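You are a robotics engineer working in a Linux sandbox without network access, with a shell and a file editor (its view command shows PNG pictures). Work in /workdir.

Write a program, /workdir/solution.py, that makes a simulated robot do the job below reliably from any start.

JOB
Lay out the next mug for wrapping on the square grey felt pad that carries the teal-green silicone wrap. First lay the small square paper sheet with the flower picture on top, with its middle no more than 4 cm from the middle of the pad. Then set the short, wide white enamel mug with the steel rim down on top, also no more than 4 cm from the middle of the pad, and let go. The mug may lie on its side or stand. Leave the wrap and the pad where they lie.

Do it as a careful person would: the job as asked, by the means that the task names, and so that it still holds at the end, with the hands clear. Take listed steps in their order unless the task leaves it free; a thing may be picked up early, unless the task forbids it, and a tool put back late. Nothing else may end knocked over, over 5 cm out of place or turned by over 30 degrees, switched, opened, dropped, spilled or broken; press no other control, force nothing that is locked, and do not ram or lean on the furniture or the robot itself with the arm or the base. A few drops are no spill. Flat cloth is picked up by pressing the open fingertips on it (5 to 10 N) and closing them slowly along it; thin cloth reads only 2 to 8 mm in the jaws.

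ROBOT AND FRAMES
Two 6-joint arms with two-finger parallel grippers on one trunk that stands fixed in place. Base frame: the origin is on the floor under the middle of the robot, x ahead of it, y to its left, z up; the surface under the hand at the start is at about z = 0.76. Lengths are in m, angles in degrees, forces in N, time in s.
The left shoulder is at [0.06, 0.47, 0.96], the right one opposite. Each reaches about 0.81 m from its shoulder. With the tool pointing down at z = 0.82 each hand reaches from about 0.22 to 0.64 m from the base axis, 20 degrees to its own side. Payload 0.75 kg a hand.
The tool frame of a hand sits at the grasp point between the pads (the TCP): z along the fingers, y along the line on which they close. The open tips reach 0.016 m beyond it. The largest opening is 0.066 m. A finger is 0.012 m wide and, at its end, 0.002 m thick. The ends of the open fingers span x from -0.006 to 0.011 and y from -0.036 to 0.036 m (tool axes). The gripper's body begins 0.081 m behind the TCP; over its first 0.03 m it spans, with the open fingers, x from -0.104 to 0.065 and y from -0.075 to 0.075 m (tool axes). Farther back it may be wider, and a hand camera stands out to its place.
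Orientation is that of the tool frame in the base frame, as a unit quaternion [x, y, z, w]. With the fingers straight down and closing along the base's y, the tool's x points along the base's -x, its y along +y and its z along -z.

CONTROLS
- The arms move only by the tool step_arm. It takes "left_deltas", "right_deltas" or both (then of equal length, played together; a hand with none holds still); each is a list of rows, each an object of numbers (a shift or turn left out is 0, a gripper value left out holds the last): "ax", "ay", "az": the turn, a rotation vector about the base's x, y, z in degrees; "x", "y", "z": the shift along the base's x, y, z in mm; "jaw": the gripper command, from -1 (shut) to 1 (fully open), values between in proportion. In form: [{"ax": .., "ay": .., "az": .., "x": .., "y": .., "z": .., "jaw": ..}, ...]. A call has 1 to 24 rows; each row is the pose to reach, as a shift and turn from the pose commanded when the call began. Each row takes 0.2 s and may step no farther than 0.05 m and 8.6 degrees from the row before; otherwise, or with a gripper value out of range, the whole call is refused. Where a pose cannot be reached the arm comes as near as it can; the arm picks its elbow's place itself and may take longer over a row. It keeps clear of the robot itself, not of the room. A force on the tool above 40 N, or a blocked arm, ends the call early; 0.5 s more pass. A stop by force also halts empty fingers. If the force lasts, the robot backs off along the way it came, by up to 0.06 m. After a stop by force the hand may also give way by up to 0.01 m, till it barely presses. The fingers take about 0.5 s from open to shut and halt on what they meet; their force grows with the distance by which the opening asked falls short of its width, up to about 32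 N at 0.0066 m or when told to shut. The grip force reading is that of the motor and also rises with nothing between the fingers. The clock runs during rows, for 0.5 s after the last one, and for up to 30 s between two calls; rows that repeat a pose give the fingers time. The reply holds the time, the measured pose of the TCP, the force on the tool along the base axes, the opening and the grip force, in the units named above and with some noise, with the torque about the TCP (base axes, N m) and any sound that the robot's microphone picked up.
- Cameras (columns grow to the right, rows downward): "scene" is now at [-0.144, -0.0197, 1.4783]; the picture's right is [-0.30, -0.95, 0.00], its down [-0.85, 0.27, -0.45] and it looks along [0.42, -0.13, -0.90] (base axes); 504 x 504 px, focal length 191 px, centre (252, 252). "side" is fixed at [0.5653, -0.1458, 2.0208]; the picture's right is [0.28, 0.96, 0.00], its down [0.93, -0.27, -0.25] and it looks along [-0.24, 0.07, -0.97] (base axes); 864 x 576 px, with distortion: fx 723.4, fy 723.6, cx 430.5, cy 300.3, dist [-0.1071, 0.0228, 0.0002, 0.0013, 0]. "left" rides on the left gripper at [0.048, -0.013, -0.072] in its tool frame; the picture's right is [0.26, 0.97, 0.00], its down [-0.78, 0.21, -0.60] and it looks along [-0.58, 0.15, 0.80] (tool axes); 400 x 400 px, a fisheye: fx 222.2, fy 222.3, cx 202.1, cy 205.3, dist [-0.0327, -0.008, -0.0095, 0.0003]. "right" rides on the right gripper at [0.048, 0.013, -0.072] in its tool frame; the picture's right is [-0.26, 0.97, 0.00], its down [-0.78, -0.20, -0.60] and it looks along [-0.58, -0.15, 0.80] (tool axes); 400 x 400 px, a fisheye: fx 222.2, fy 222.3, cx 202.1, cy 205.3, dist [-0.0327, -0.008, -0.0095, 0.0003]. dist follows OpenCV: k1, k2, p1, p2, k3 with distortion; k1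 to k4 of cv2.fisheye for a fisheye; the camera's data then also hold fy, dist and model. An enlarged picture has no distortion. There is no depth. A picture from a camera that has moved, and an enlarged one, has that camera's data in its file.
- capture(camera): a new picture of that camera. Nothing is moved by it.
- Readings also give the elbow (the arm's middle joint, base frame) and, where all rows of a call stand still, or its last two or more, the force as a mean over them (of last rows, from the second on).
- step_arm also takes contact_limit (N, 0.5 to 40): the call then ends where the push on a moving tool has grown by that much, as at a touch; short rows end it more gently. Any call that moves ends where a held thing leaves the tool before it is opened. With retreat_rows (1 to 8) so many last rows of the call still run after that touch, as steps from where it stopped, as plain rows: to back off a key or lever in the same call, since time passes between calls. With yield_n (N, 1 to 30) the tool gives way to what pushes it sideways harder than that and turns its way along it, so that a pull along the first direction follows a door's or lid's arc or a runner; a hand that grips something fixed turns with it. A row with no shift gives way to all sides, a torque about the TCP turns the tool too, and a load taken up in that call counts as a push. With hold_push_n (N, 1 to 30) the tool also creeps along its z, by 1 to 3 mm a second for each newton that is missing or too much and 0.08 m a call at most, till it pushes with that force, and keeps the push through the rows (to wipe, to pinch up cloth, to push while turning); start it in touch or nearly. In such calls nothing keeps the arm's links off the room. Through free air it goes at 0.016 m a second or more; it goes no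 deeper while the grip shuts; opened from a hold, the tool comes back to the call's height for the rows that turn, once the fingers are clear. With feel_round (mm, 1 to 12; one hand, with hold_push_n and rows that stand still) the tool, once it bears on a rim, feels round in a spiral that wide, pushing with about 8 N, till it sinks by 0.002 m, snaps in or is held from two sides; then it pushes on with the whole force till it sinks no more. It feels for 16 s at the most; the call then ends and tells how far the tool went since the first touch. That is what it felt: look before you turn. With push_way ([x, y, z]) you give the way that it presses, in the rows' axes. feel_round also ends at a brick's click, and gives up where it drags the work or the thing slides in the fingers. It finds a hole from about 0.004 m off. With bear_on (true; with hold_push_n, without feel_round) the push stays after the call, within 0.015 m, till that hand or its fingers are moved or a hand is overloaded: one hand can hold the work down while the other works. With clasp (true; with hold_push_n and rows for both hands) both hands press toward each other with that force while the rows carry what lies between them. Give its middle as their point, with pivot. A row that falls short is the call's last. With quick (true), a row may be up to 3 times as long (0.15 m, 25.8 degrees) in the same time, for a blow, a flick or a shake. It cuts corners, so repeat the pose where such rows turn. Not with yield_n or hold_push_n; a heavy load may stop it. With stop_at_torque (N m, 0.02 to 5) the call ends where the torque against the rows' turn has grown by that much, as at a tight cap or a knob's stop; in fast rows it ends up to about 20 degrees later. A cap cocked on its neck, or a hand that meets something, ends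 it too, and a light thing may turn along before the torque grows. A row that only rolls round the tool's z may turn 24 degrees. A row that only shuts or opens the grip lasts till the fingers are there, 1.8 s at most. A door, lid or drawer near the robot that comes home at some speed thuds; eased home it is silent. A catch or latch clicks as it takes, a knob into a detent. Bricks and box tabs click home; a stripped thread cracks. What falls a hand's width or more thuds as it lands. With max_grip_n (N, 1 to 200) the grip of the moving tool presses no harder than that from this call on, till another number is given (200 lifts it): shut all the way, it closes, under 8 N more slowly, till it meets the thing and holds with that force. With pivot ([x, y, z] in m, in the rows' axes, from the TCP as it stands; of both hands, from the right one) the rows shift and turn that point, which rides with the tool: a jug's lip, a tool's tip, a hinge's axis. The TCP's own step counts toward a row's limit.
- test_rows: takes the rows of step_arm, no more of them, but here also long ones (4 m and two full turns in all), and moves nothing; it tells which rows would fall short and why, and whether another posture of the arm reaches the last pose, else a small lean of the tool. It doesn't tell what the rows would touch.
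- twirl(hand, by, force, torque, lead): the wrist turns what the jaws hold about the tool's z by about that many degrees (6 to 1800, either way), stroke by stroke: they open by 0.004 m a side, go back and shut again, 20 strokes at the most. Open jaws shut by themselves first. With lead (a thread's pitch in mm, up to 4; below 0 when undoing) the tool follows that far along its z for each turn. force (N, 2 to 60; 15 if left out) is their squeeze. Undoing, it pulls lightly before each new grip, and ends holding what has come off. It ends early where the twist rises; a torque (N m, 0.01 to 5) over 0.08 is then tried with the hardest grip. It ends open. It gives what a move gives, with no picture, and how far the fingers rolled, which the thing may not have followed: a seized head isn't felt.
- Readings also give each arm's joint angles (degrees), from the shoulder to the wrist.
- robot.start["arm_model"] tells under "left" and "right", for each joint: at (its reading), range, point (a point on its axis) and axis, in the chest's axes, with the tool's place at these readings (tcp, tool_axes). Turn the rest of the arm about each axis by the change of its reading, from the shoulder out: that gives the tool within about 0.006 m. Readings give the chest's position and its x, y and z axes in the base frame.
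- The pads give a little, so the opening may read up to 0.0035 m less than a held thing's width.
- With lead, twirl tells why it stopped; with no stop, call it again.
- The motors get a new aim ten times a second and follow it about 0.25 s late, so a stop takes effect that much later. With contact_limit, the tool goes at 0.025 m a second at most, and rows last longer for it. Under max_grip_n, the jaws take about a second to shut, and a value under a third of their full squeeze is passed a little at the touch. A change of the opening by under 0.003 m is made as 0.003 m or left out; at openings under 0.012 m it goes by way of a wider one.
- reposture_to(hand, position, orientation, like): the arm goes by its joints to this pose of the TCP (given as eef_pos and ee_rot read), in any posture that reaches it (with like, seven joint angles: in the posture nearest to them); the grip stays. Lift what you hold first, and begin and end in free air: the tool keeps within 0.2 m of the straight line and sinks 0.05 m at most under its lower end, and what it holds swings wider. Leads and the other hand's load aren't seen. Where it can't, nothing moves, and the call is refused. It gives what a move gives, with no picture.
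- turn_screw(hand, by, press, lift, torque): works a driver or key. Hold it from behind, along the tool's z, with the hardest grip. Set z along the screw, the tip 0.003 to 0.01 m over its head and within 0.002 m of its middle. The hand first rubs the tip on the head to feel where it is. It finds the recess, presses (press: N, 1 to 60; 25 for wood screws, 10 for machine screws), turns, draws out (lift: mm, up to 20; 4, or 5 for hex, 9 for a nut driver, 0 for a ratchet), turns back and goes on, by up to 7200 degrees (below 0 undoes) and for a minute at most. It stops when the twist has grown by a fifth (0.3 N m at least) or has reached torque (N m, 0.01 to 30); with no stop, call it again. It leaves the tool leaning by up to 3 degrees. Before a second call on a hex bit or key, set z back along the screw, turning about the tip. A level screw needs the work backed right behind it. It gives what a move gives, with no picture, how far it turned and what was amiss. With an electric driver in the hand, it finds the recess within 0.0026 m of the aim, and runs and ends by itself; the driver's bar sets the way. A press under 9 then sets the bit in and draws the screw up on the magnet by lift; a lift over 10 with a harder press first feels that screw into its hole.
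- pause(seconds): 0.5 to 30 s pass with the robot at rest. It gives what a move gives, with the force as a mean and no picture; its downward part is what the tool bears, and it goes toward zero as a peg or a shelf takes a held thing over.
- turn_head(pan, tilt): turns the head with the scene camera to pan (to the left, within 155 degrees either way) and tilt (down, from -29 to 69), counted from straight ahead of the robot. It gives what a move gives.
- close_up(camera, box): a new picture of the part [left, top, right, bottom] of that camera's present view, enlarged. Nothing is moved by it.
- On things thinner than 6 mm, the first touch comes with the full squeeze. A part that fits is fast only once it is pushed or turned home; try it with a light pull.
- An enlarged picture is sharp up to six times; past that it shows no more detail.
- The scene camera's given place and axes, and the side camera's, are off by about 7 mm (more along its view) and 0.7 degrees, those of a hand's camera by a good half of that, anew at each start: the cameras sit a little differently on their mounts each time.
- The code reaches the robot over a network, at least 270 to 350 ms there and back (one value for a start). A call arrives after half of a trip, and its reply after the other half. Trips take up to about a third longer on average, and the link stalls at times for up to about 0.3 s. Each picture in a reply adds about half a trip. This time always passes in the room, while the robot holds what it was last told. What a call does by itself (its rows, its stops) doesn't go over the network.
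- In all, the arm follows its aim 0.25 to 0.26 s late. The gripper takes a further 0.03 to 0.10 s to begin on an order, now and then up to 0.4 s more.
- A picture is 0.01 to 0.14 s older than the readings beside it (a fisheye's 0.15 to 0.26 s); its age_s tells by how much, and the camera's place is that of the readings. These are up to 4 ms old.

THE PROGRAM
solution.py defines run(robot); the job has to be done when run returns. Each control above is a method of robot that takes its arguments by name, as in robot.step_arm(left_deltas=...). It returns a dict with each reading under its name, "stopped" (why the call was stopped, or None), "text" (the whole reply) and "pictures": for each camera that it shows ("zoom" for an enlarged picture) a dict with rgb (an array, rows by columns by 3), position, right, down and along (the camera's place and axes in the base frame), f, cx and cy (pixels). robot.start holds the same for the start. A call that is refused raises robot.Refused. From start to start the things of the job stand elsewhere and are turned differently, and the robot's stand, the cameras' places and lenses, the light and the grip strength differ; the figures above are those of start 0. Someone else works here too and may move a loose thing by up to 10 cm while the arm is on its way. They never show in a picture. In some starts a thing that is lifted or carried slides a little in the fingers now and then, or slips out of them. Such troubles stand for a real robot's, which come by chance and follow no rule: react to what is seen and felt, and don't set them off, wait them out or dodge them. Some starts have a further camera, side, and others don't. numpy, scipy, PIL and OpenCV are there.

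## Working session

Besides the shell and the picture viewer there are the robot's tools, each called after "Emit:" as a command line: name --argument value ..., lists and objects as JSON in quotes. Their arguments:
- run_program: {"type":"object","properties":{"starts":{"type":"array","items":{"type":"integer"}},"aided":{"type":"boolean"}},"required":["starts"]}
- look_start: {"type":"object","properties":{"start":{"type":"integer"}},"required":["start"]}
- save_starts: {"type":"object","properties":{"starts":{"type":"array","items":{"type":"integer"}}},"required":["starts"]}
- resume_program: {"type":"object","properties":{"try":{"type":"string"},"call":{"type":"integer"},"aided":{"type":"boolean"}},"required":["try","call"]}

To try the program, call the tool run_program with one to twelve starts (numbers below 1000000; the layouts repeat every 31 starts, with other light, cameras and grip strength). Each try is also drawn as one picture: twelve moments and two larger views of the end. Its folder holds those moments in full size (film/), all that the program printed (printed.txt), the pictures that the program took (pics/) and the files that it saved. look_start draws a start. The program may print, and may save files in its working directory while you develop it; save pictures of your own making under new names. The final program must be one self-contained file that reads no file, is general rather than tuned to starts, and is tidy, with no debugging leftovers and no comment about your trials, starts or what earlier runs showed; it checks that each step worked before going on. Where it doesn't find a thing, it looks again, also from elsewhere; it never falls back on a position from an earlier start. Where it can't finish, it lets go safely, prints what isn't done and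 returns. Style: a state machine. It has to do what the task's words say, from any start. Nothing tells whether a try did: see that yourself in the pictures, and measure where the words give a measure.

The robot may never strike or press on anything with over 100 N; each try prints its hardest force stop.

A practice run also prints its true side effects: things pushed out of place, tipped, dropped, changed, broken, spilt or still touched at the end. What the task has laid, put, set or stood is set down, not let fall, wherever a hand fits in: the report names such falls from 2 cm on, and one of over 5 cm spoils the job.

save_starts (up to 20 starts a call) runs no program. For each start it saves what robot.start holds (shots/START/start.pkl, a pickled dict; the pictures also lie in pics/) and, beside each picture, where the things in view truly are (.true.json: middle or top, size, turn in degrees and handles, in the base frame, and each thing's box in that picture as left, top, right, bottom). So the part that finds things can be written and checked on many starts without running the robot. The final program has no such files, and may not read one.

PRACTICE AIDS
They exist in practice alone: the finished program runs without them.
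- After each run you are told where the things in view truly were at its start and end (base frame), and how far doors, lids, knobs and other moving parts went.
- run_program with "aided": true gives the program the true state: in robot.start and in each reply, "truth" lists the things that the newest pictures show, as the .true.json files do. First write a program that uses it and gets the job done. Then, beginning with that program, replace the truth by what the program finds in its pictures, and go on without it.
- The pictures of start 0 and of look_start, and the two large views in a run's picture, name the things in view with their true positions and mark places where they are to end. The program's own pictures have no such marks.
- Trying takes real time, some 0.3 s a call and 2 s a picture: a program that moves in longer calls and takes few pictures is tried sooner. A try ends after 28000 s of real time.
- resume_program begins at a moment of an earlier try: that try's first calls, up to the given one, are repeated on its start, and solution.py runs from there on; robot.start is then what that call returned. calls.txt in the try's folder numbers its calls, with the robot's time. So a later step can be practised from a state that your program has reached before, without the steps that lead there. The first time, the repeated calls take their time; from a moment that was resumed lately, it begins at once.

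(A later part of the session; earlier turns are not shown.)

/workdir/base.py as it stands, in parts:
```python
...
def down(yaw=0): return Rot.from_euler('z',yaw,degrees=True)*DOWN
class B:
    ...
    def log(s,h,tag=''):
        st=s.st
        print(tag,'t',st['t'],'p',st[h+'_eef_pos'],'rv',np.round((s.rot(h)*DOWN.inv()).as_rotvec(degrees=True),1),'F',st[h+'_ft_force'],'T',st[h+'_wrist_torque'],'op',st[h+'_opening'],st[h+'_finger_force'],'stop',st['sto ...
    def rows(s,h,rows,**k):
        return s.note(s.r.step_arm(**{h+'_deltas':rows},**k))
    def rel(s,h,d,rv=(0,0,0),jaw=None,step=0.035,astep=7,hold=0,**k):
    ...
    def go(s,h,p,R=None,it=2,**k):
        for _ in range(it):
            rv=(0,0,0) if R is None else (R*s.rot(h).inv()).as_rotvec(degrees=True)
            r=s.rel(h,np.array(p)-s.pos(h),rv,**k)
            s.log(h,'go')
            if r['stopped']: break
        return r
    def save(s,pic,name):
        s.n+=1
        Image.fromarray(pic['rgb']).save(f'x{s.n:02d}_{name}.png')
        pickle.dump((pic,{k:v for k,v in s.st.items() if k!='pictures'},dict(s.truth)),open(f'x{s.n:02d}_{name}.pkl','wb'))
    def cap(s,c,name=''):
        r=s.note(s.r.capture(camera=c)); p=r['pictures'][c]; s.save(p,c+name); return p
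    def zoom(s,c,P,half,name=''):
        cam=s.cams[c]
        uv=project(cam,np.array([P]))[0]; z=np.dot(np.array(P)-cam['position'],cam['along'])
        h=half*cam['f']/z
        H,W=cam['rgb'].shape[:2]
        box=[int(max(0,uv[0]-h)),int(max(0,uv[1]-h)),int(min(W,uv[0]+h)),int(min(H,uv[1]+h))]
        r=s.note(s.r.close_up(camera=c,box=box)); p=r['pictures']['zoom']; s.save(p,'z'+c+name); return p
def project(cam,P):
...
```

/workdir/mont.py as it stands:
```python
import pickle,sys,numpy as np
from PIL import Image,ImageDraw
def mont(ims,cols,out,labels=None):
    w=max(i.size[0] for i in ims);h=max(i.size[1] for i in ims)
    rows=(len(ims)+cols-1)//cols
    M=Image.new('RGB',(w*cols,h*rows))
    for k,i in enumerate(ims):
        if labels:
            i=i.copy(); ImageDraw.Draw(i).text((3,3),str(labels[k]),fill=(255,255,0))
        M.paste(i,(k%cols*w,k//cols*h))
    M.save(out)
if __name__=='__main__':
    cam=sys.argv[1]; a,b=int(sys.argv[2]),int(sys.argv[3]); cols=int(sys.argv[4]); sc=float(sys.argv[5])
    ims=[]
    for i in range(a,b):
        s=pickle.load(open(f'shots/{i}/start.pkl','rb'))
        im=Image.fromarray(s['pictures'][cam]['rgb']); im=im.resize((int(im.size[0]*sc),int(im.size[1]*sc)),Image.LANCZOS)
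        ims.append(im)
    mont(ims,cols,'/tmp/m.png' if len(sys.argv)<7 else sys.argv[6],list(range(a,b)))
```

Emit:
run_program --starts '[0]' --aided true

```text
start 0: the program ran to its end; ended at 44 s after 34 calls; force stops 0; side effects: none; picture: runs/003_start0/film.png
truly, at the start (base frame, m): coaster transfer sheet middle [0.4, 0.21, 0.761], its own corners [[0.447, 0.262, 0.762], [0.453, 0.163, 0.761], [0.353, 0.157, 0.762], [0.347, 0.257, 0.762]], 100% lying open; pressing pad middle [0.35, -0.013, 0.766], turned 14.0 degrees; enamel mug middle [0.294, -0.311, 0.799], turned -162.0 degrees; teal silicone wrap middle [0.35, -0.013, 0.774], its own corners [[0.266, -0.098, 0.778], [0.466, -0.043, 0.778], [0.435, 0.072, 0.778], [0.234, 0.017, 0.778]], 100% lying open; teal silicone wrap hook bar middle [0.24, -0.043, 0.776], turned 15.0 degrees; teal silicone wrap hasp middle [0.456, 0.016, 0.786], turned to 124.1 degrees (shut 0.0, open -80.0); teal silicone wrap latch bar middle [0.457, 0.016, 0.776], turned 15.0 degrees; tumbler lid middle [0.592, 0.088, 0.768], turned -70.0 degrees; butcher paper sheet middle [0.59, -0.216, 0.76], its own corners [[0.572, -0.067, 0.76], [0.47, -0.306, 0.761], [0.609, -0.365, 0.761], [0.71, -0.126, 0.76]], 100% lying open; button guard middle [0.77, 0.18, 0.956], slid to 0.0 (shut 0.0, open 0.022); basket release button middle [0.771, 0.181, 0.95], slid to -0.0 (shut 0.0, open 0.005)
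truly, at the end (base frame, m): coaster transfer sheet middle [0.35, 0.006, 0.787], its own corners [[0.382, 0.061, 0.777], [0.377, -0.02, 0.821], [0.327, -0.044, 0.791], [0.305, 0.044, 0.798]], 66% lying open; pressing pad middle [0.35, -0.013, 0.766], turned 14.0 degrees; enamel mug middle [0.294, -0.311, 0.799], turned -162.0 degrees; teal silicone wrap middle [0.35, -0.013, 0.774], its own corners [[0.266, -0.098, 0.778], [0.466, -0.043, 0.778], [0.434, 0.072, 0.778], [0.234, 0.017, 0.778]], 100% lying open; teal silicone wrap hasp middle [0.456, 0.016, 0.786], turned to 124.1 degrees (shut 0.0, open -80.0); teal silicone wrap latch bar middle [0.457, 0.016, 0.776], turned 15.0 degrees; teal silicone wrap hook bar middle [0.24, -0.043, 0.776], turned 15.0 degrees; tumbler lid middle [0.592, 0.088, 0.768], turned -70.0 degrees; butcher paper sheet middle [0.59, -0.216, 0.76], its own corners [[0.572, -0.067, 0.76], [0.47, -0.306, 0.761], [0.609, -0.365, 0.761], [0.71, -0.126, 0.76]], 100% lying open; steel tumbler middle [0.739, 0.019, 0.802], turned -64.0 degrees; tumbler transfer paper middle [0.745, 0.017, 0.806], its own corners [[0.684, -0.033, 0.838], [0.7, -0.051, 0.806], [0.831, 0.022, 0.812], [0.813, 0.044, 0.839]], 30% lying open
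truly, parts that move: teal silicone wrap hasp turns from 0 (shut) to -80 (open) degrees: 124.1 at the start, 124.1 to 124.1 on the way, 124.1 at the end; button guard slides from 0 (shut) to 22 (open) mm: 0 at the start, 0 to 0 on the way, 0 at the end; basket release button slides from 0 (shut) to 5 (open) mm: -0 at the start, -0 to -0 on the way, -0 at the end; air fryer drawer slides from 0 (shut) to 235 (open) mm: 0 at the start, 0 to 0 on the way, 0 at the end; air fryer timer dial turns from 0 (shut) to 300 (open) degrees: 0 at the start, 0 to 0 on the way, 0 at the end
': [[0.429, 0.277, 0.773], [0.421, 0.189, 0.803], [0.389, 0.172, 0.76], [0.361, 0.25, 0.797]], 'lies_open': 0.55}
lift t 26.5 p [0.3968, 0.2123, 0.8325] rv [0.8 1.3 0.1] F [-1.1, 1.1, -9.4] T [-0.2, -0.36, -0.02] op 0.0016 32.0 stop None
{'name': 'coaster transfer sheet', 'centre': [0.396, 0.228, 0.825], 'corners': [[0.422, 0.211, 0.83], [0.425, 0.284, 0.818], [0.352, 0.264, 0.843], [0.373, 0.178, 0.811]], 'top_z': 0.857, 'own_corners': [[0.425, 0.284, 0.818], [0.415, 0.199, 0.857], [0.373, 0.178, 0.811], [0.352, 0.264, 0.843]], 'lies_open': 0.62}
go t 31.0 p [0.3552, -0.0147, 0.8734] rv [-1.  -1.5 -0.3] F [-13.3, 23.7, -2.0] T [-0.39, -0.14, -0.04] op 0.0016 31.5 stop None
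go t 32.1 p [0.3507, -0.0142, 0.8604] rv [ 0.2 -0.2  0. ] F [-14.7, 25.6, -2.3] T [-0.34, -0.28, -0.03] op 0.0016 32.5 stop None
{'name': 'coaster transfer sheet', 'centre': [0.35, 0.001, 0.85], 'corners': [[0.378, -0.013, 0.846], [0.379, 0.058, 0.843], [0.306, 0.037, 0.866], [0.329, -0.049, 0.836]], 'top_z': 0.883, 'own_corners': [[0.379, 0.058, 0.843], [0.368, -0.027, 0.883], [0.329, -0.049, 0.836], [0.306, 0.037, 0.866]], 'lies_open': 0.61}
touch t 34.8 p [0.3504, -0.0143, 0.8584] rv [ 0.2 -0.1  0. ] F [-2.3, 3.4, -1.8] T [-0.32, -0.28, -0.01] op 0.0016 31.8 stop stopped in row 3 (left hand): the force on the tool changed by as much as was asked; the commanded pose now lies on the row's line, as far along as the tool got
{'name': 'coaster transfer sheet', 'centre': [0.349, 0.002, 0.849], 'corners': [[0.377, -0.012, 0.844], [0.378, 0.059, 0.842], [0.305, 0.038, 0.866], [0.328, -0.048, 0.835]], 'top_z': 0.882, 'own_corners': [[0.378, 0.059, 0.842], [0.368, -0.026, 0.882], [0.328, -0.048, 0.835], [0.305, 0.038, 0.866]], 'lies_open': 0.61}
open t 40.3 p [0.3504, -0.0137, 0.8677] rv [0.7 0.1 0. ] F [-11.5, 18.4, -1.8] T [-0.13, -0.17, -0.01] op 0.066 0.1 stop None
{'name': 'coaster transfer sheet', 'centre': [0.35, 0.006, 0.787], 'corners': [[0.377, -0.02, 0.821], [0.382, 0.061, 0.777], [0.305, 0.044, 0.798], [0.327, -0.044, 0.791]], 'top_z': 0.821, 'own_corners': [[0.382, 0.061, 0.777], [0.377, -0.02, 0.821], [0.327, -0.044, 0.791], [0.305, 0.044, 0.798]], 'lies_open': 0.66}
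{'name': 'coaster transfer sheet', 'centre': [0.35, 0.006, 0.787], 'corners': [[0.377, -0.02, 0.821], [0.382, 0.061, 0.777], [0.305, 0.044, 0.798], [0.327, -0.044, 0.791]], 'top_z': 0.821, 'own_corners': [[0.382, 0.061, 0.777], [0.377, -0.02, 0.821], [0.327, -0.044, 0.791], [0.305, 0.044, 0.798]], 'lies_open': 0.66}
```

```bash
cd /workdir; ls runs/003_start0 runs/003_start0/pics | head -80; cut -c1-420 runs/003_start0/printed.txt | grep -v '^right_\|^chest\|elbow' | head -70
```

```text
runs/003_start0:
calls.txt
film
film.png
pics
printed.txt
solution.py
x01_zsceneall.pkl
x01_zsceneall.png
x02_left.pkl
x02_left.png
x03_left.pkl
x03_left.png
x04_zscene.pkl
x04_zscene.png
x05_left.pkl
x05_left.png
x06_zscene.pkl
x06_zscene.png
x07_left.pkl
x07_left.png
x08_zscene.pkl
x08_zscene.png
x09_left.pkl
x09_left.png
x10_zscene.pkl
x10_zscene.png
x11_left.pkl
x11_left.png
x12_zscene.pkl
x12_zscene.png
x13_left.pkl
x13_left.png
x14_zscene.pkl
x14_zscene.png
x15_left.pkl
x15_left.png
x16_zscene.pkl
x16_zscene.png
x17_left.pkl
x17_left.png
x18_zscene.pkl
x18_zscene.png
x19_left.pkl
x19_left.png
x20_zscene.pkl
x20_zscene.png

runs/003_start0/pics:
000_left.json
000_left.png
000_right.json
000_right.png
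000_scene.json
000_scene.png
000_side.json
000_side.png
001_zoom.json
001_zoom.png
004_left.json
004_left.png
008_left.json
008_left.png
009_zoom.json
009_zoom.png
011_left.json
011_left.png
013_zoom.json
013_zoom.png
015_left.json
015_left.png
016_zoom.json
016_zoom.png
019_left.json
019_left.png
020_zoom.json
020_zoom.png
022_left.json
022_left.png
023_zoom.json
<class 'list'> ['coaster transfer sheet', 'pressing pad', 'enamel mug', 'teal silicone wrap', 'teal silicone wrap hook bar', 'teal silicone wrap hasp', 'teal silicone wrap latch bar', 'tumbler lid', 'butcher paper sheet', 'button guard', 'basket release button']
go t 2.4 p [0.3988, 0.2091, 0.889] rv [-0.6 -0.3 -0.1] F [2.3, -1.7, 6.6] T [0.29, 0.29, -0.02] op 0.066 0.1 stop None
go t 3.4 p [0.4, 0.2104, 0.881] rv [-0.3 -0.1 -0.1] F [2.0, -1.9, 5.7] T [0.23, 0.37, 0.05] op 0.066 0.0 stop None
go t 5.5 p [0.401, 0.2109, 0.8005] rv [0.3 0.1 0.5] F [3.0, -2.8, 6.4] T [0.19, 0.33, 0.05] op 0.066 0.2 stop None
go t 6.6 p [0.3993, 0.2101, 0.7987] rv [0.1 0.2 0. ] F [4.2, -3.0, 5.2] T [0.33, 0.33, -0.04] op 0.066 0.1 stop None
touch t 10.3 p [0.4007, 0.2087, 0.7785] rv [-0.5 -0.3 -0.2] F [1.2, -1.9, 0.6] T [-0.37, -0.35, -0.04] op 0.066 0.1 stop stopped in row 8 (left hand): the force on the tool changed by as much as was asked; the commanded pose now lies on the row's line, as far along as the tool got
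t: 10.3
left_eef_pos: [0.4007, 0.2087, 0.7785]
left_ee_rot: [0.002, 1.0, -0.004, 0.003]
left_ft_force: [1.2, -1.9, 0.6]
left_wrist_torque: [-0.37, -0.35, -0.04]
left_opening: 0.066
left_finger_force: 0.1
left_joint angles: [37.4, 31.8, 0.0, 101.3, 0.3, 46.3, 36.9]
left joints allow a turn about the tool's z of: [210.0, -130.0]
head pan, tilt: [-17.4, 63.6]
stopped in row 8 (left hand): the force on the tool changed by as much as was asked; the commanded pose now lies on the row's line, as far along as the tool got
[]
push t 13.7 p [0.4033, 0.2064, 0.7782] rv [-1.1 -1.  -0.2] F [-5.4, 5.4, 15.2] T [-0.02, 0.47, -0.13] op 0.0656 0.0 stop None
t: 13.7
left_eef_pos: [0.4033, 0.2064, 0.7782]
left_ee_rot: [0.002, 1.0, -0.01, 0.009]
left_ft_force: [-5.4, 5.4, 15.2]
left_mean force: [-2.44, 1.63, 9.48]
left_wrist_torque: [-0.02, 0.47, -0.13]
left_opening: 0.0656
left_finger_force: 0.0
left_joint angles: [37.4, 31.9, 0.0, 101.3, 0.4, 45.4, 36.8]
left joints allow a turn about the tool's z of: [210.0, -130.0]
head pan, tilt: [-17.4, 63.6]
pinch t 22.6 p [0.4055, 0.2057, 0.778] rv [-1.1 -1.4  0. ] F [-0.8, 1.9, 12.6] T [0.13, 0.06, -0.05] op 0.0016 32.2 stop None
t: 22.6
left_eef_pos: [0.4055, 0.2057, 0.778]
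left_ee_rot: [0.0, 1.0, -0.01, 0.012]
left_ft_force: [-0.8, 1.9, 12.6]
left_mean force: [-3.58, 1.86, 12.05]
left_wrist_torque: [0.13, 0.06, -0.05]
left_opening: 0.0016
left_finger_force: 32.2
left_joint angles: [37.4, 32.0, 0.0, 101.1, 0.2, 45.1, 37.2]
left joints allow a turn about the tool's z of: [210.0, -130.0]
head pan, tilt: [-17.4, 63.6]
{'name': 'coaster transfer sheet', 'centre': [0.404, 0.22, 0.774], 'corners': [[0.431, 0.208, 0.768], [0.429, 0.277, 0.773], [0.361, 0.25, 0.797], [0.389, 0.172, 0.76]], 'top_z': 0.803, 'own_corners': [[0.429, 0.277, 0.773], [0.421, 0.189, 0.803], [0.389, 0.172, 0.76], [0.361, 0.25, 0.797]], 'lies_open': 0.55}
lift t 26.5 p [0.3968, 0.2123, 0.8325] rv [0.8 1.3 0.1] F [-1.1, 1.1, -9.4] T [-0.2, -0.36, -0.02] op 0.0016 32.0 stop None
{'name': 'coaster transfer sheet', 'centre': [0.396, 0.228, 0.825], 'corners': [[0.422, 0.211, 0.83], [0.425, 0.284, 0.818], [0.352, 0.264, 0.843], [0.373, 0.178, 0.811]], 'top_z': 0.857, 'own_corners': [[0.425, 0.284, 0.818], [0.415, 0.199, 0.857], [0.373, 0.178, 0.811], [0.352, 0.264, 0.843]], 'lies_open': 0.62}
go t 31.0 p [0.3552, -0.0147, 0.8734] rv [-1.  -1.5 -0.3] F [-13.3, 23.7, -2.0] T [-0.39, -0.14, -0.04] op 0.0016 31.5 stop None
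go t 32.1 p [0.3507, -0.0142, 0.8604] rv [ 0.2 -0.2  0. ] F [-14.7, 25.6, -2.3] T [-0.34, -0.28, -0.03] op 0.0016 32.5 stop None
{'name': 'coaster transfer sheet', 'centre': [0.35, 0.001, 0.85], 'corners': [[0.378, -0.013, 0.846], [0.379, 0.058, 0.843], [0.306, 0.037, 0.866], [0.329, -0.049, 0.836]], 'top_z': 0.883, 'own_corners': [[0.379, 0.058, 0.843], [0.368, -0.027, 0.883], [0.329, -0.049, 0.836], [0.306, 0.037, 0.866]], 'lies_open': 0.61}
touch t 34.8 p [0.3504, -0.0143, 0.8584] rv [ 0.2 -0.1  0. ] F [-2.3, 3.4, -1.8] T [-0.32, -0.28, -0.01] op 0.0016 31.8 stop stopped in row 3 (left hand): the force on the tool changed by as much as was asked; the commanded pose now lies on the row's line, as far along as the tool got
{'name': 'coaster transfer sheet', 'centre': [0.349, 0.002, 0.849], 'corners': [[0.377, -0.012, 0.844], [0.378, 0.059, 0.842], [0.305, 0.038, 0.866], [0.328, -0.048, 0.835]], 'top_z': 0.882, 'own_corners': [[0.378, 0.059, 0.842], [0.368, -0.026, 0.882], [0.328, -0.048, 0.835], [0.305, 0.038, 0.866]], 'lies_open': 0.61}
open t 40.3 p [0.3504, -0.0137, 0.8677] rv [0.7 0.1 0. ] F [-11.5, 18.4, -1.8] T [-0.13, -0.17, -0.01] op 0.066 0.1 stop None
{'name': 'coaster transfer sheet', 'centre': [0.35, 0.006, 0.787], 'corners': [[0.377, -0.02, 0.821], [0.382, 0.061, 0.777], [0.305, 0.044, 0.798], [0.327, -0.044, 0.791]], 'top_z': 0.821, 'own_corners': [[0.382, 0.061, 0.777], [0.377, -0.02, 0.821], [0.327, -0.044, 0.791], [0.305, 0.044, 0.798]], 'lies_open': 0.66}
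{'name': 'coaster transfer sheet', 'centre': [0.35, 0.006, 0.787], 'corners': [[0.377, -0.02, 0.821], [0.382, 0.061, 0.777], [0.305, 0.044, 0.798], [0.327, -0.044, 0.791]], 'top_z': 0.821, 'own_corners': [[0.382, 0.061, 0.777], [0.377, -0.02, 0.821], [0.327, -0.044, 0.791], [0.305, 0.044, 0.798]], 'lies_open': 0.66}
```

View /workdir/runs/003_start0/film.png

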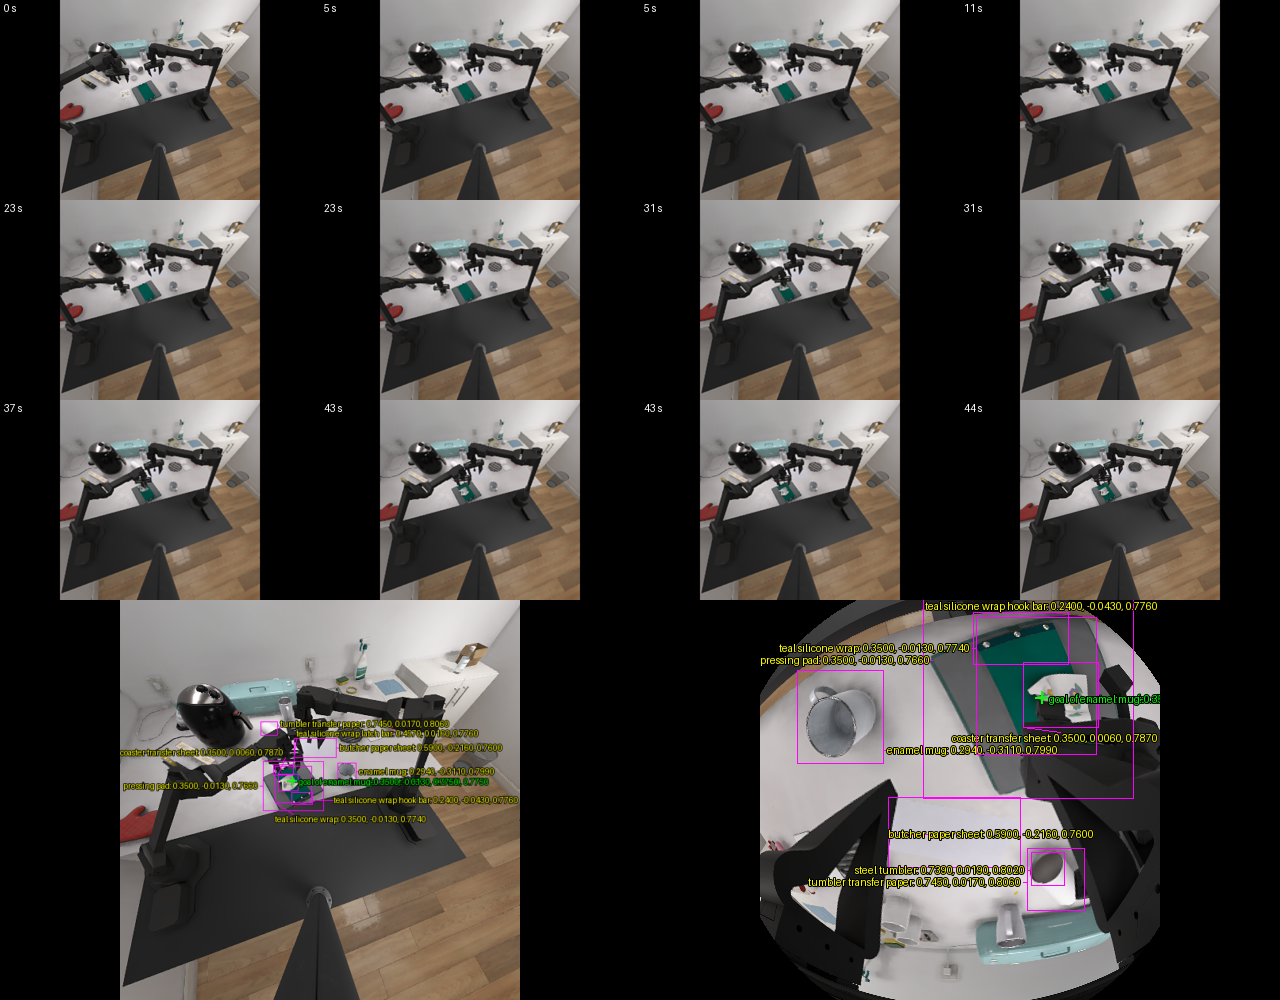

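```bash
cd /workdir; cat > mx.py <<'E'
import sys,glob,os
from PIL import Image
from mont import mont
d=sys.argv[1]; pat=sys.argv[2]; cols=int(sys.argv[3]); sz=int(sys.argv[4])
fs=sorted(sum([glob.glob(f'{d}/{p}') for p in pat.split(',')],[]))
if len(sys.argv)>5: fs=fs[int(sys.argv[5]):int(sys.argv[6])]
ims=[]
for f in fs:
    i=Image.open(f).convert('RGB'); k=sz/max(i.size); ims.append(i.resize((int(i.size[0]*k),int(i.size[1]*k)),Image.LANCZOS))
mont(ims,cols,'/tmp/m.png',[os.path.basename(f) for f in fs]); print(len(fs),[Image.open(f).size for f in fs[:4]])
E
python3 mx.py runs/003_start0 'x*.png' 5 380
```

```text
20 [(504, 504), (400, 400), (400, 400), (504, 504)]
```

View /tmp/m.png

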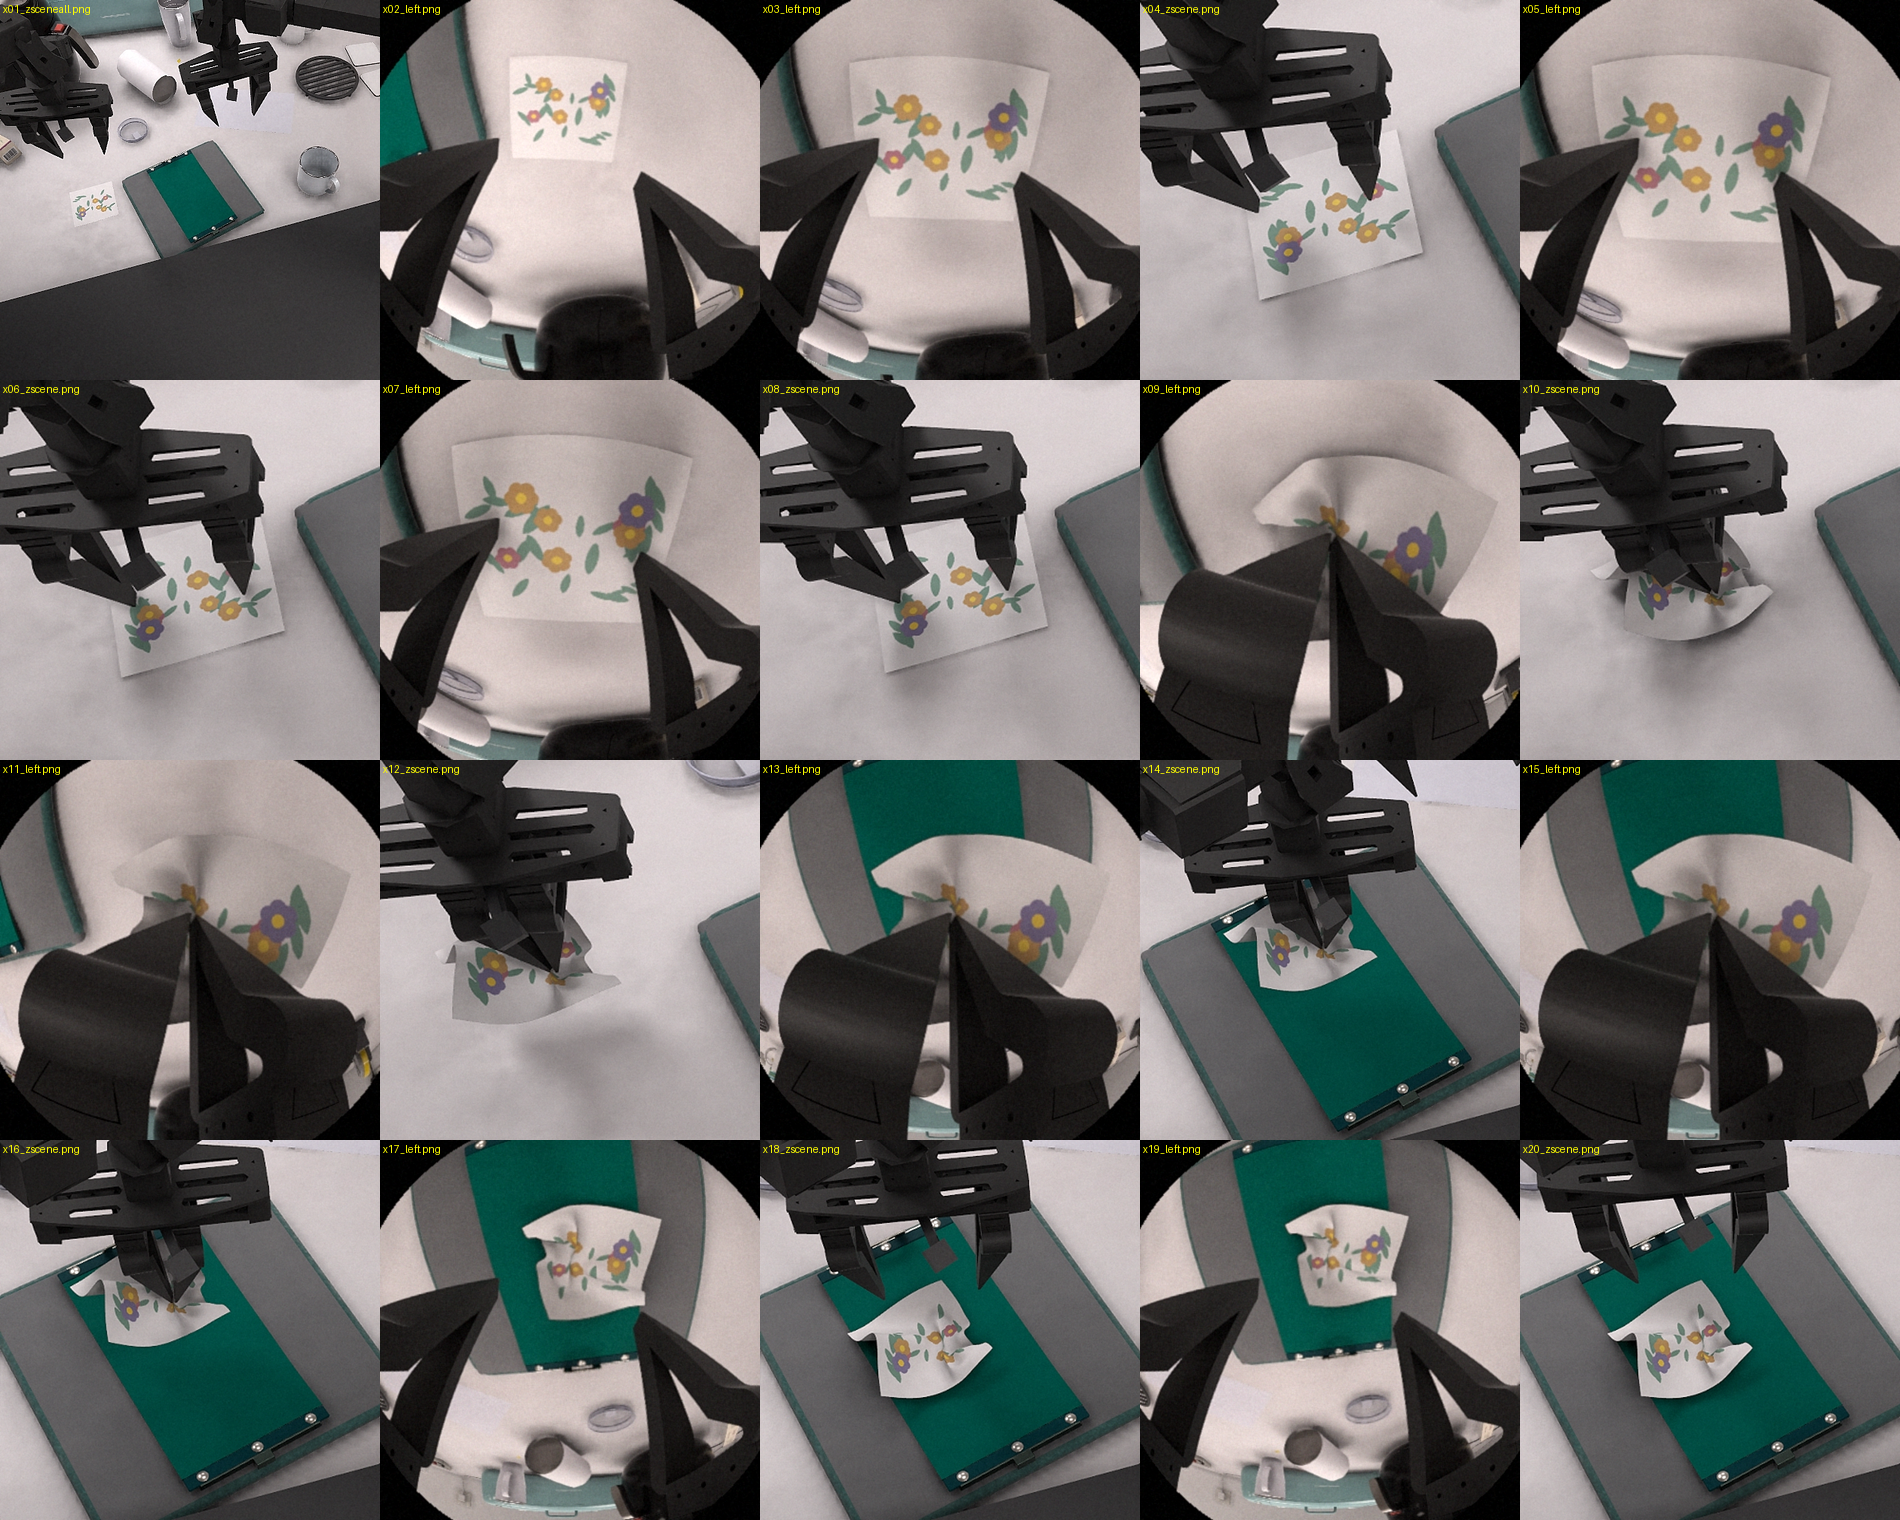

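```bash
cd /workdir; cat > geo.py <<'E'
import numpy as np,cv2,pickle
from base import project
def load(i): return pickle.load(open(f'shots/{i}/start.pkl','rb'))
def ortho(cam,z,x0,x1,y0,y1,res):
    xs=np.arange(x1,x0,-res);ys=np.arange(y1,y0,-res)
    X,Y=np.meshgrid(xs,ys,indexing='ij')
    uv=project(cam,np.stack([X,Y,np.full_like(X,z)],-1)).astype(np.float32)
    return cv2.remap(cam['rgb'],uv[...,0],uv[...,1],cv2.INTER_LINEAR)
E
python3 - <<'E'
from geo import *
from PIL import Image,ImageDraw
from mont import mont
ims=[]
for i in [0,1,2,3,6,7,10,12,13]:
    s=load(i)
    im=Image.fromarray(ortho(s['pictures']['side'],0.76,0.0,0.7,-0.55,0.55,0.0018)); d=ImageDraw.Draw(im)
    for x in [0.1,0.15,0.2,0.25,0.3]:
        r=(0.7-x)/0.0018; d.line([(0,r),(30,r)],fill=(255,0,0)); d.line([(580,r),(610,r)],fill=(255,0,0)); d.text((32,r-5),str(x),fill=(255,0,0))
    ims.append(im)
mont(ims,3,'/tmp/m.png',[0,1,2,3,6,7,10,12,13])
# platform corner triangulation in start 0
def ray(cam,u,v):
    x=(u-cam['cx'])/cam['f'];y=(v-cam['cy'])/cam['f']
    if 'dist' in cam:
        x,y=cv2.undistortPoints(np.array([[[x,y]]],float),np.eye(3),cam['dist'])[0,0]
    d=cam['right']*x+cam['down']*y+cam['along'];return cam['position'],d/np.linalg.norm(d)
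def tri(*rs):
    A=sum(np.eye(3)-np.outer(d,d) for p,d in rs);b=sum((np.eye(3)-np.outer(d,d))@p for p,d in rs);return np.linalg.solve(A,b)
p=load(0)['pictures']
print(tri(ray(p['scene'],435,324),ray(p['side'],75,115)))
print(tri(ray(p['scene'],251,374),ray(p['side'],390,46)))
E
```

```text
[-0.25812007 -0.59920521  0.83148439]
[-0.20657342  0.00264762  0.85954449]
```

View /tmp/m.png

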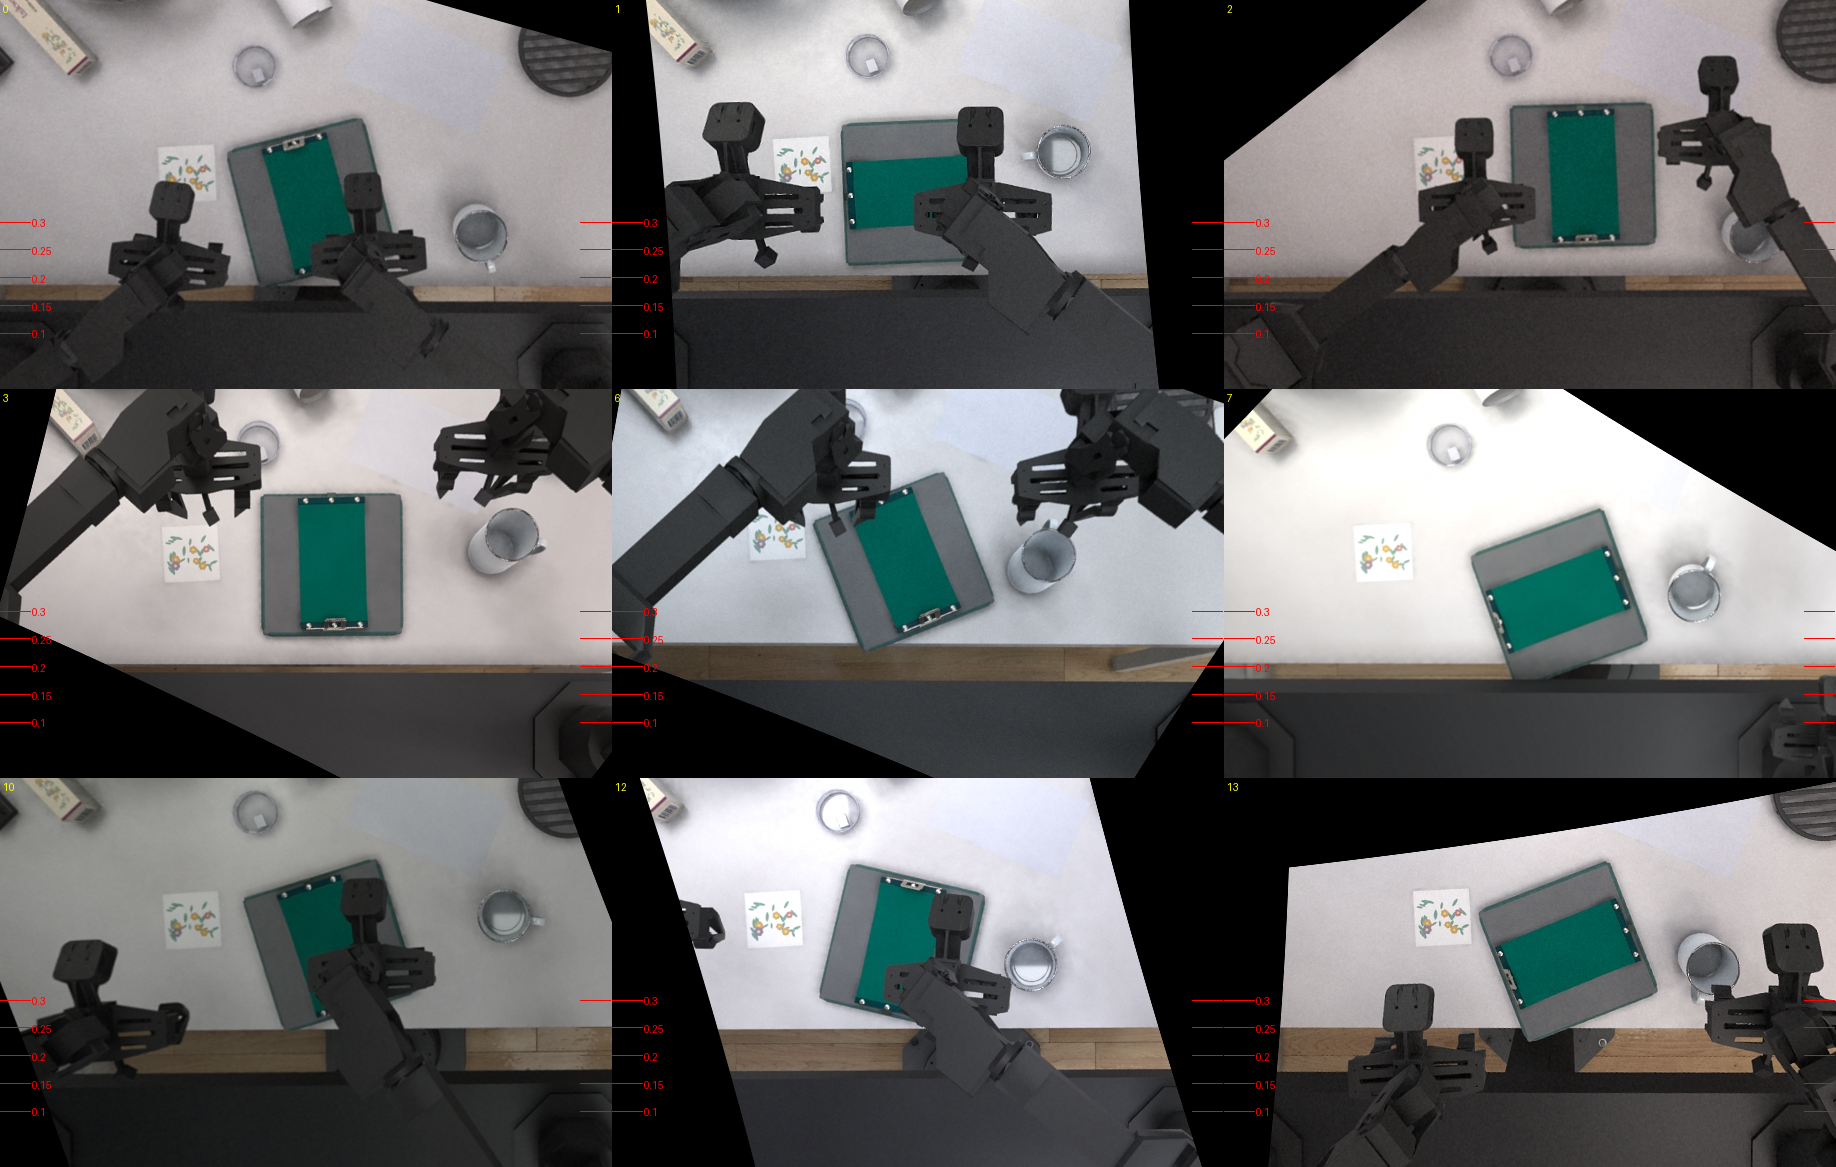

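```bash
cd /workdir; python3 - <<'E'
from PIL import Image
a=Image.open('runs/003_start0/x03_left.png').resize((800,800),Image.BICUBIC);b=Image.open('runs/003_start0/x18_zscene.png').crop((60,120,360,420)).resize((800,800),Image.BICUBIC)
M=Image.new('RGB',(1600,800));M.paste(a,(0,0));M.paste(b,(800,0));M.save('/tmp/m.png')
E
```

```text
(no output)
```

View /tmp/m.png

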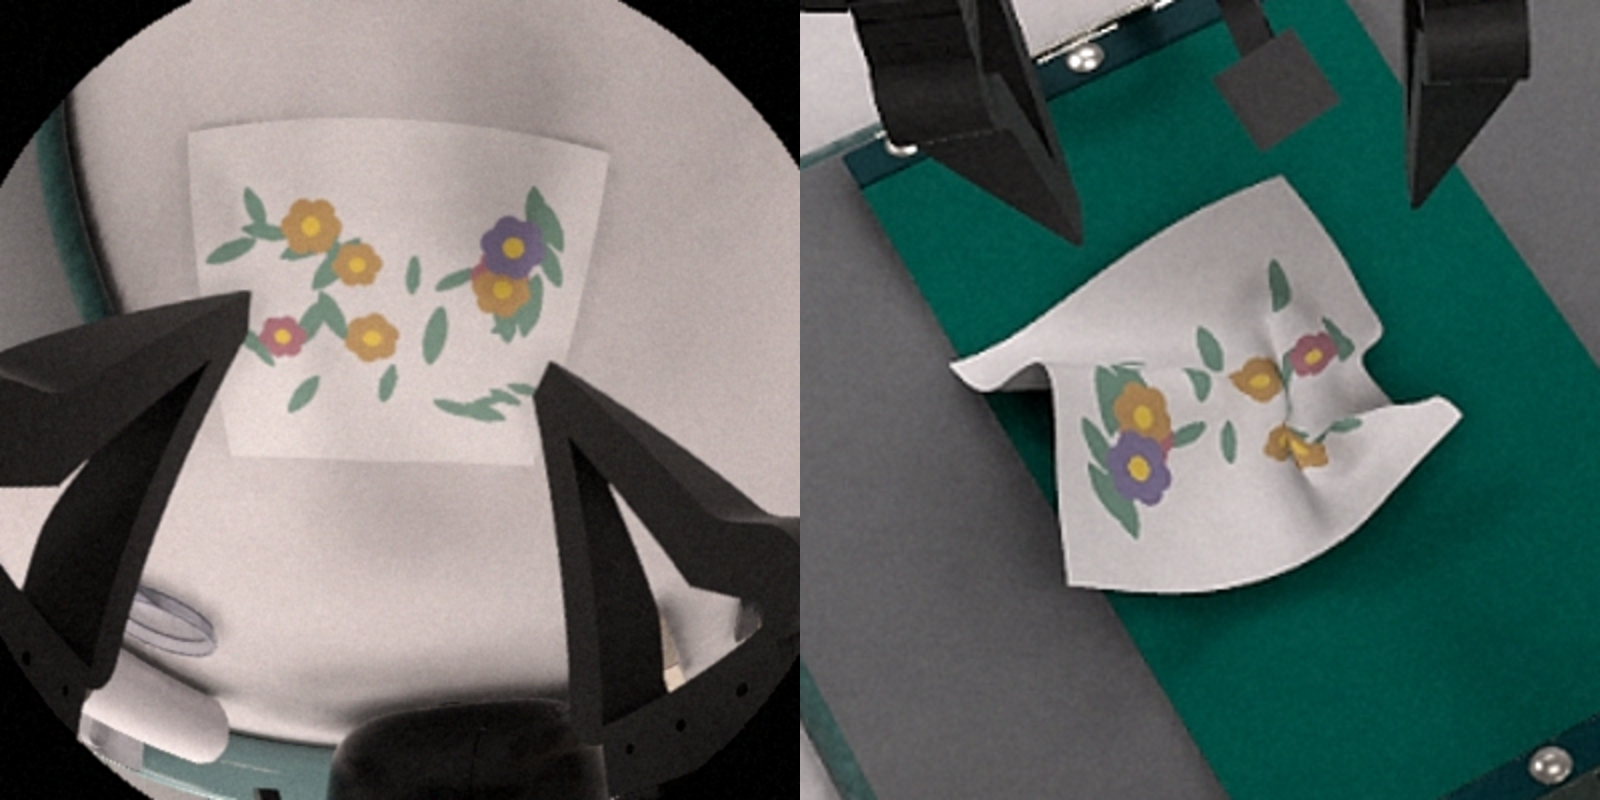

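```bash
cd /workdir; cat >> geo.py <<'E'
from scipy.optimize import least_squares
from scipy.spatial.transform import Rotation as Rot
def moved(cam,p):
    R=Rot.from_rotvec(p[3:6]);c=dict(cam);c['position']=cam['position']+p[:3]
    for k in('right','down','along'):c[k]=R.apply(cam[k])
    return c
def pnp(cam,W,uv):
    r=least_squares(lambda p:(project(moved(cam,p),W)-uv).ravel(),np.zeros(6))
    return r.x,np.sqrt(np.mean(r.fun**2))
E
python3 - <<'E'
from geo import *
pic,st,tr=pickle.load(open('runs/003_start0/x03_left.pkl','rb'))
W=np.array([[0.353,0.157,.7615],[0.347,0.257,.7615],[0.447,0.262,.7615],[0.453,0.163,.7615]])
uv=np.array([(188,132),(610,155),(533,465),(232,456)])/2-.25
p,e=pnp(pic,W,uv);print(p[:3]*1000,np.degrees(p[3:]),e)
tcp=np.array(st['left_eef_pos']);print(tcp, pic['position']+p[:3]+Rot.from_rotvec(p[3:]).apply(tcp-pic['position']))
R=Rot.from_quat(st['left_ee_rot'])
print(project(pic,tcp+R.apply([[0,-.033,.016],[0,.033,.016],[.005,-.033,.016],[.005,.033,.016],[-.005,-.033,.016],[-.005,.033,.016]]))*2)
E
```

```text
[ 2.1170617   7.03206162 -8.0896811 ] [ 1.70328247 -0.25377932 -7.90389342] 0.4542827093545419
[0.3993 0.2101 0.7987] [0.40312914 0.2124288  0.79113028]
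[[262.39383539 326.43562495]
 [530.4179371  387.92042371]
 [264.65699147 307.04580881]
 [538.43320931 371.43785542]
 [260.42542263 345.00612075]
 [522.59424982 403.72998871]]
```

```bash
cd /workdir; cat > e2.py <<'E'
def jaw(w): return float(w/0.033-1)
def sh(b):
    t=b.truth['coaster transfer sheet']; print('   SHEET',t['centre'],t['own_corners'],t['top_z'],t['lies_open'])
def run(robot):
    b=B(robot); b.cams=dict(robot.start['pictures'])
    S=np.array(b.truth['coaster transfer sheet']['centre']); P=np.array(b.truth['pressing pad']['centre'])
    h='left'
    b.go('right',[0.35,-0.42,1.0],down(0),it=1)
    R=Rot.from_rotvec([-1.7,0.2,0],degrees=True)*down(11)
    b.go(h,S+[-0.004,-0.002,0.04],R)
    r=b.rel(h,[0,0,-0.045],step=0.004,contact_limit=4); b.log(h,'touch')
    r=b.rows(h,[dict(jaw=1)]*6,hold_push_n=6); b.log(h,'push')
    b.cap('left'); b.zoom('scene',S,0.09)
    w0=0.066
    for w in [0.058,0.05,0.04,0.03,0.02,0.013]:
        r=b.rows(h,[dict(jaw=jaw(j)) for j in np.linspace(w0,w,4)[1:]],hold_push_n=6); b.log(h,f'pinch{w}');w0=w
        b.cap('left',str(w)); b.zoom('scene',S,0.09); sh(b)
    b.rel(h,[0,0,0.03],step=0.005); b.log(h,'lift')
    b.cap('left'); b.zoom('scene',S,0.09); sh(b)
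    b.rows(h,[dict(jaw=1)]*3)
    b.cap('left'); b.zoom('scene',S,0.09); sh(b)
E
cat base.py e2.py > solution.py
```

```text
(no output)
```

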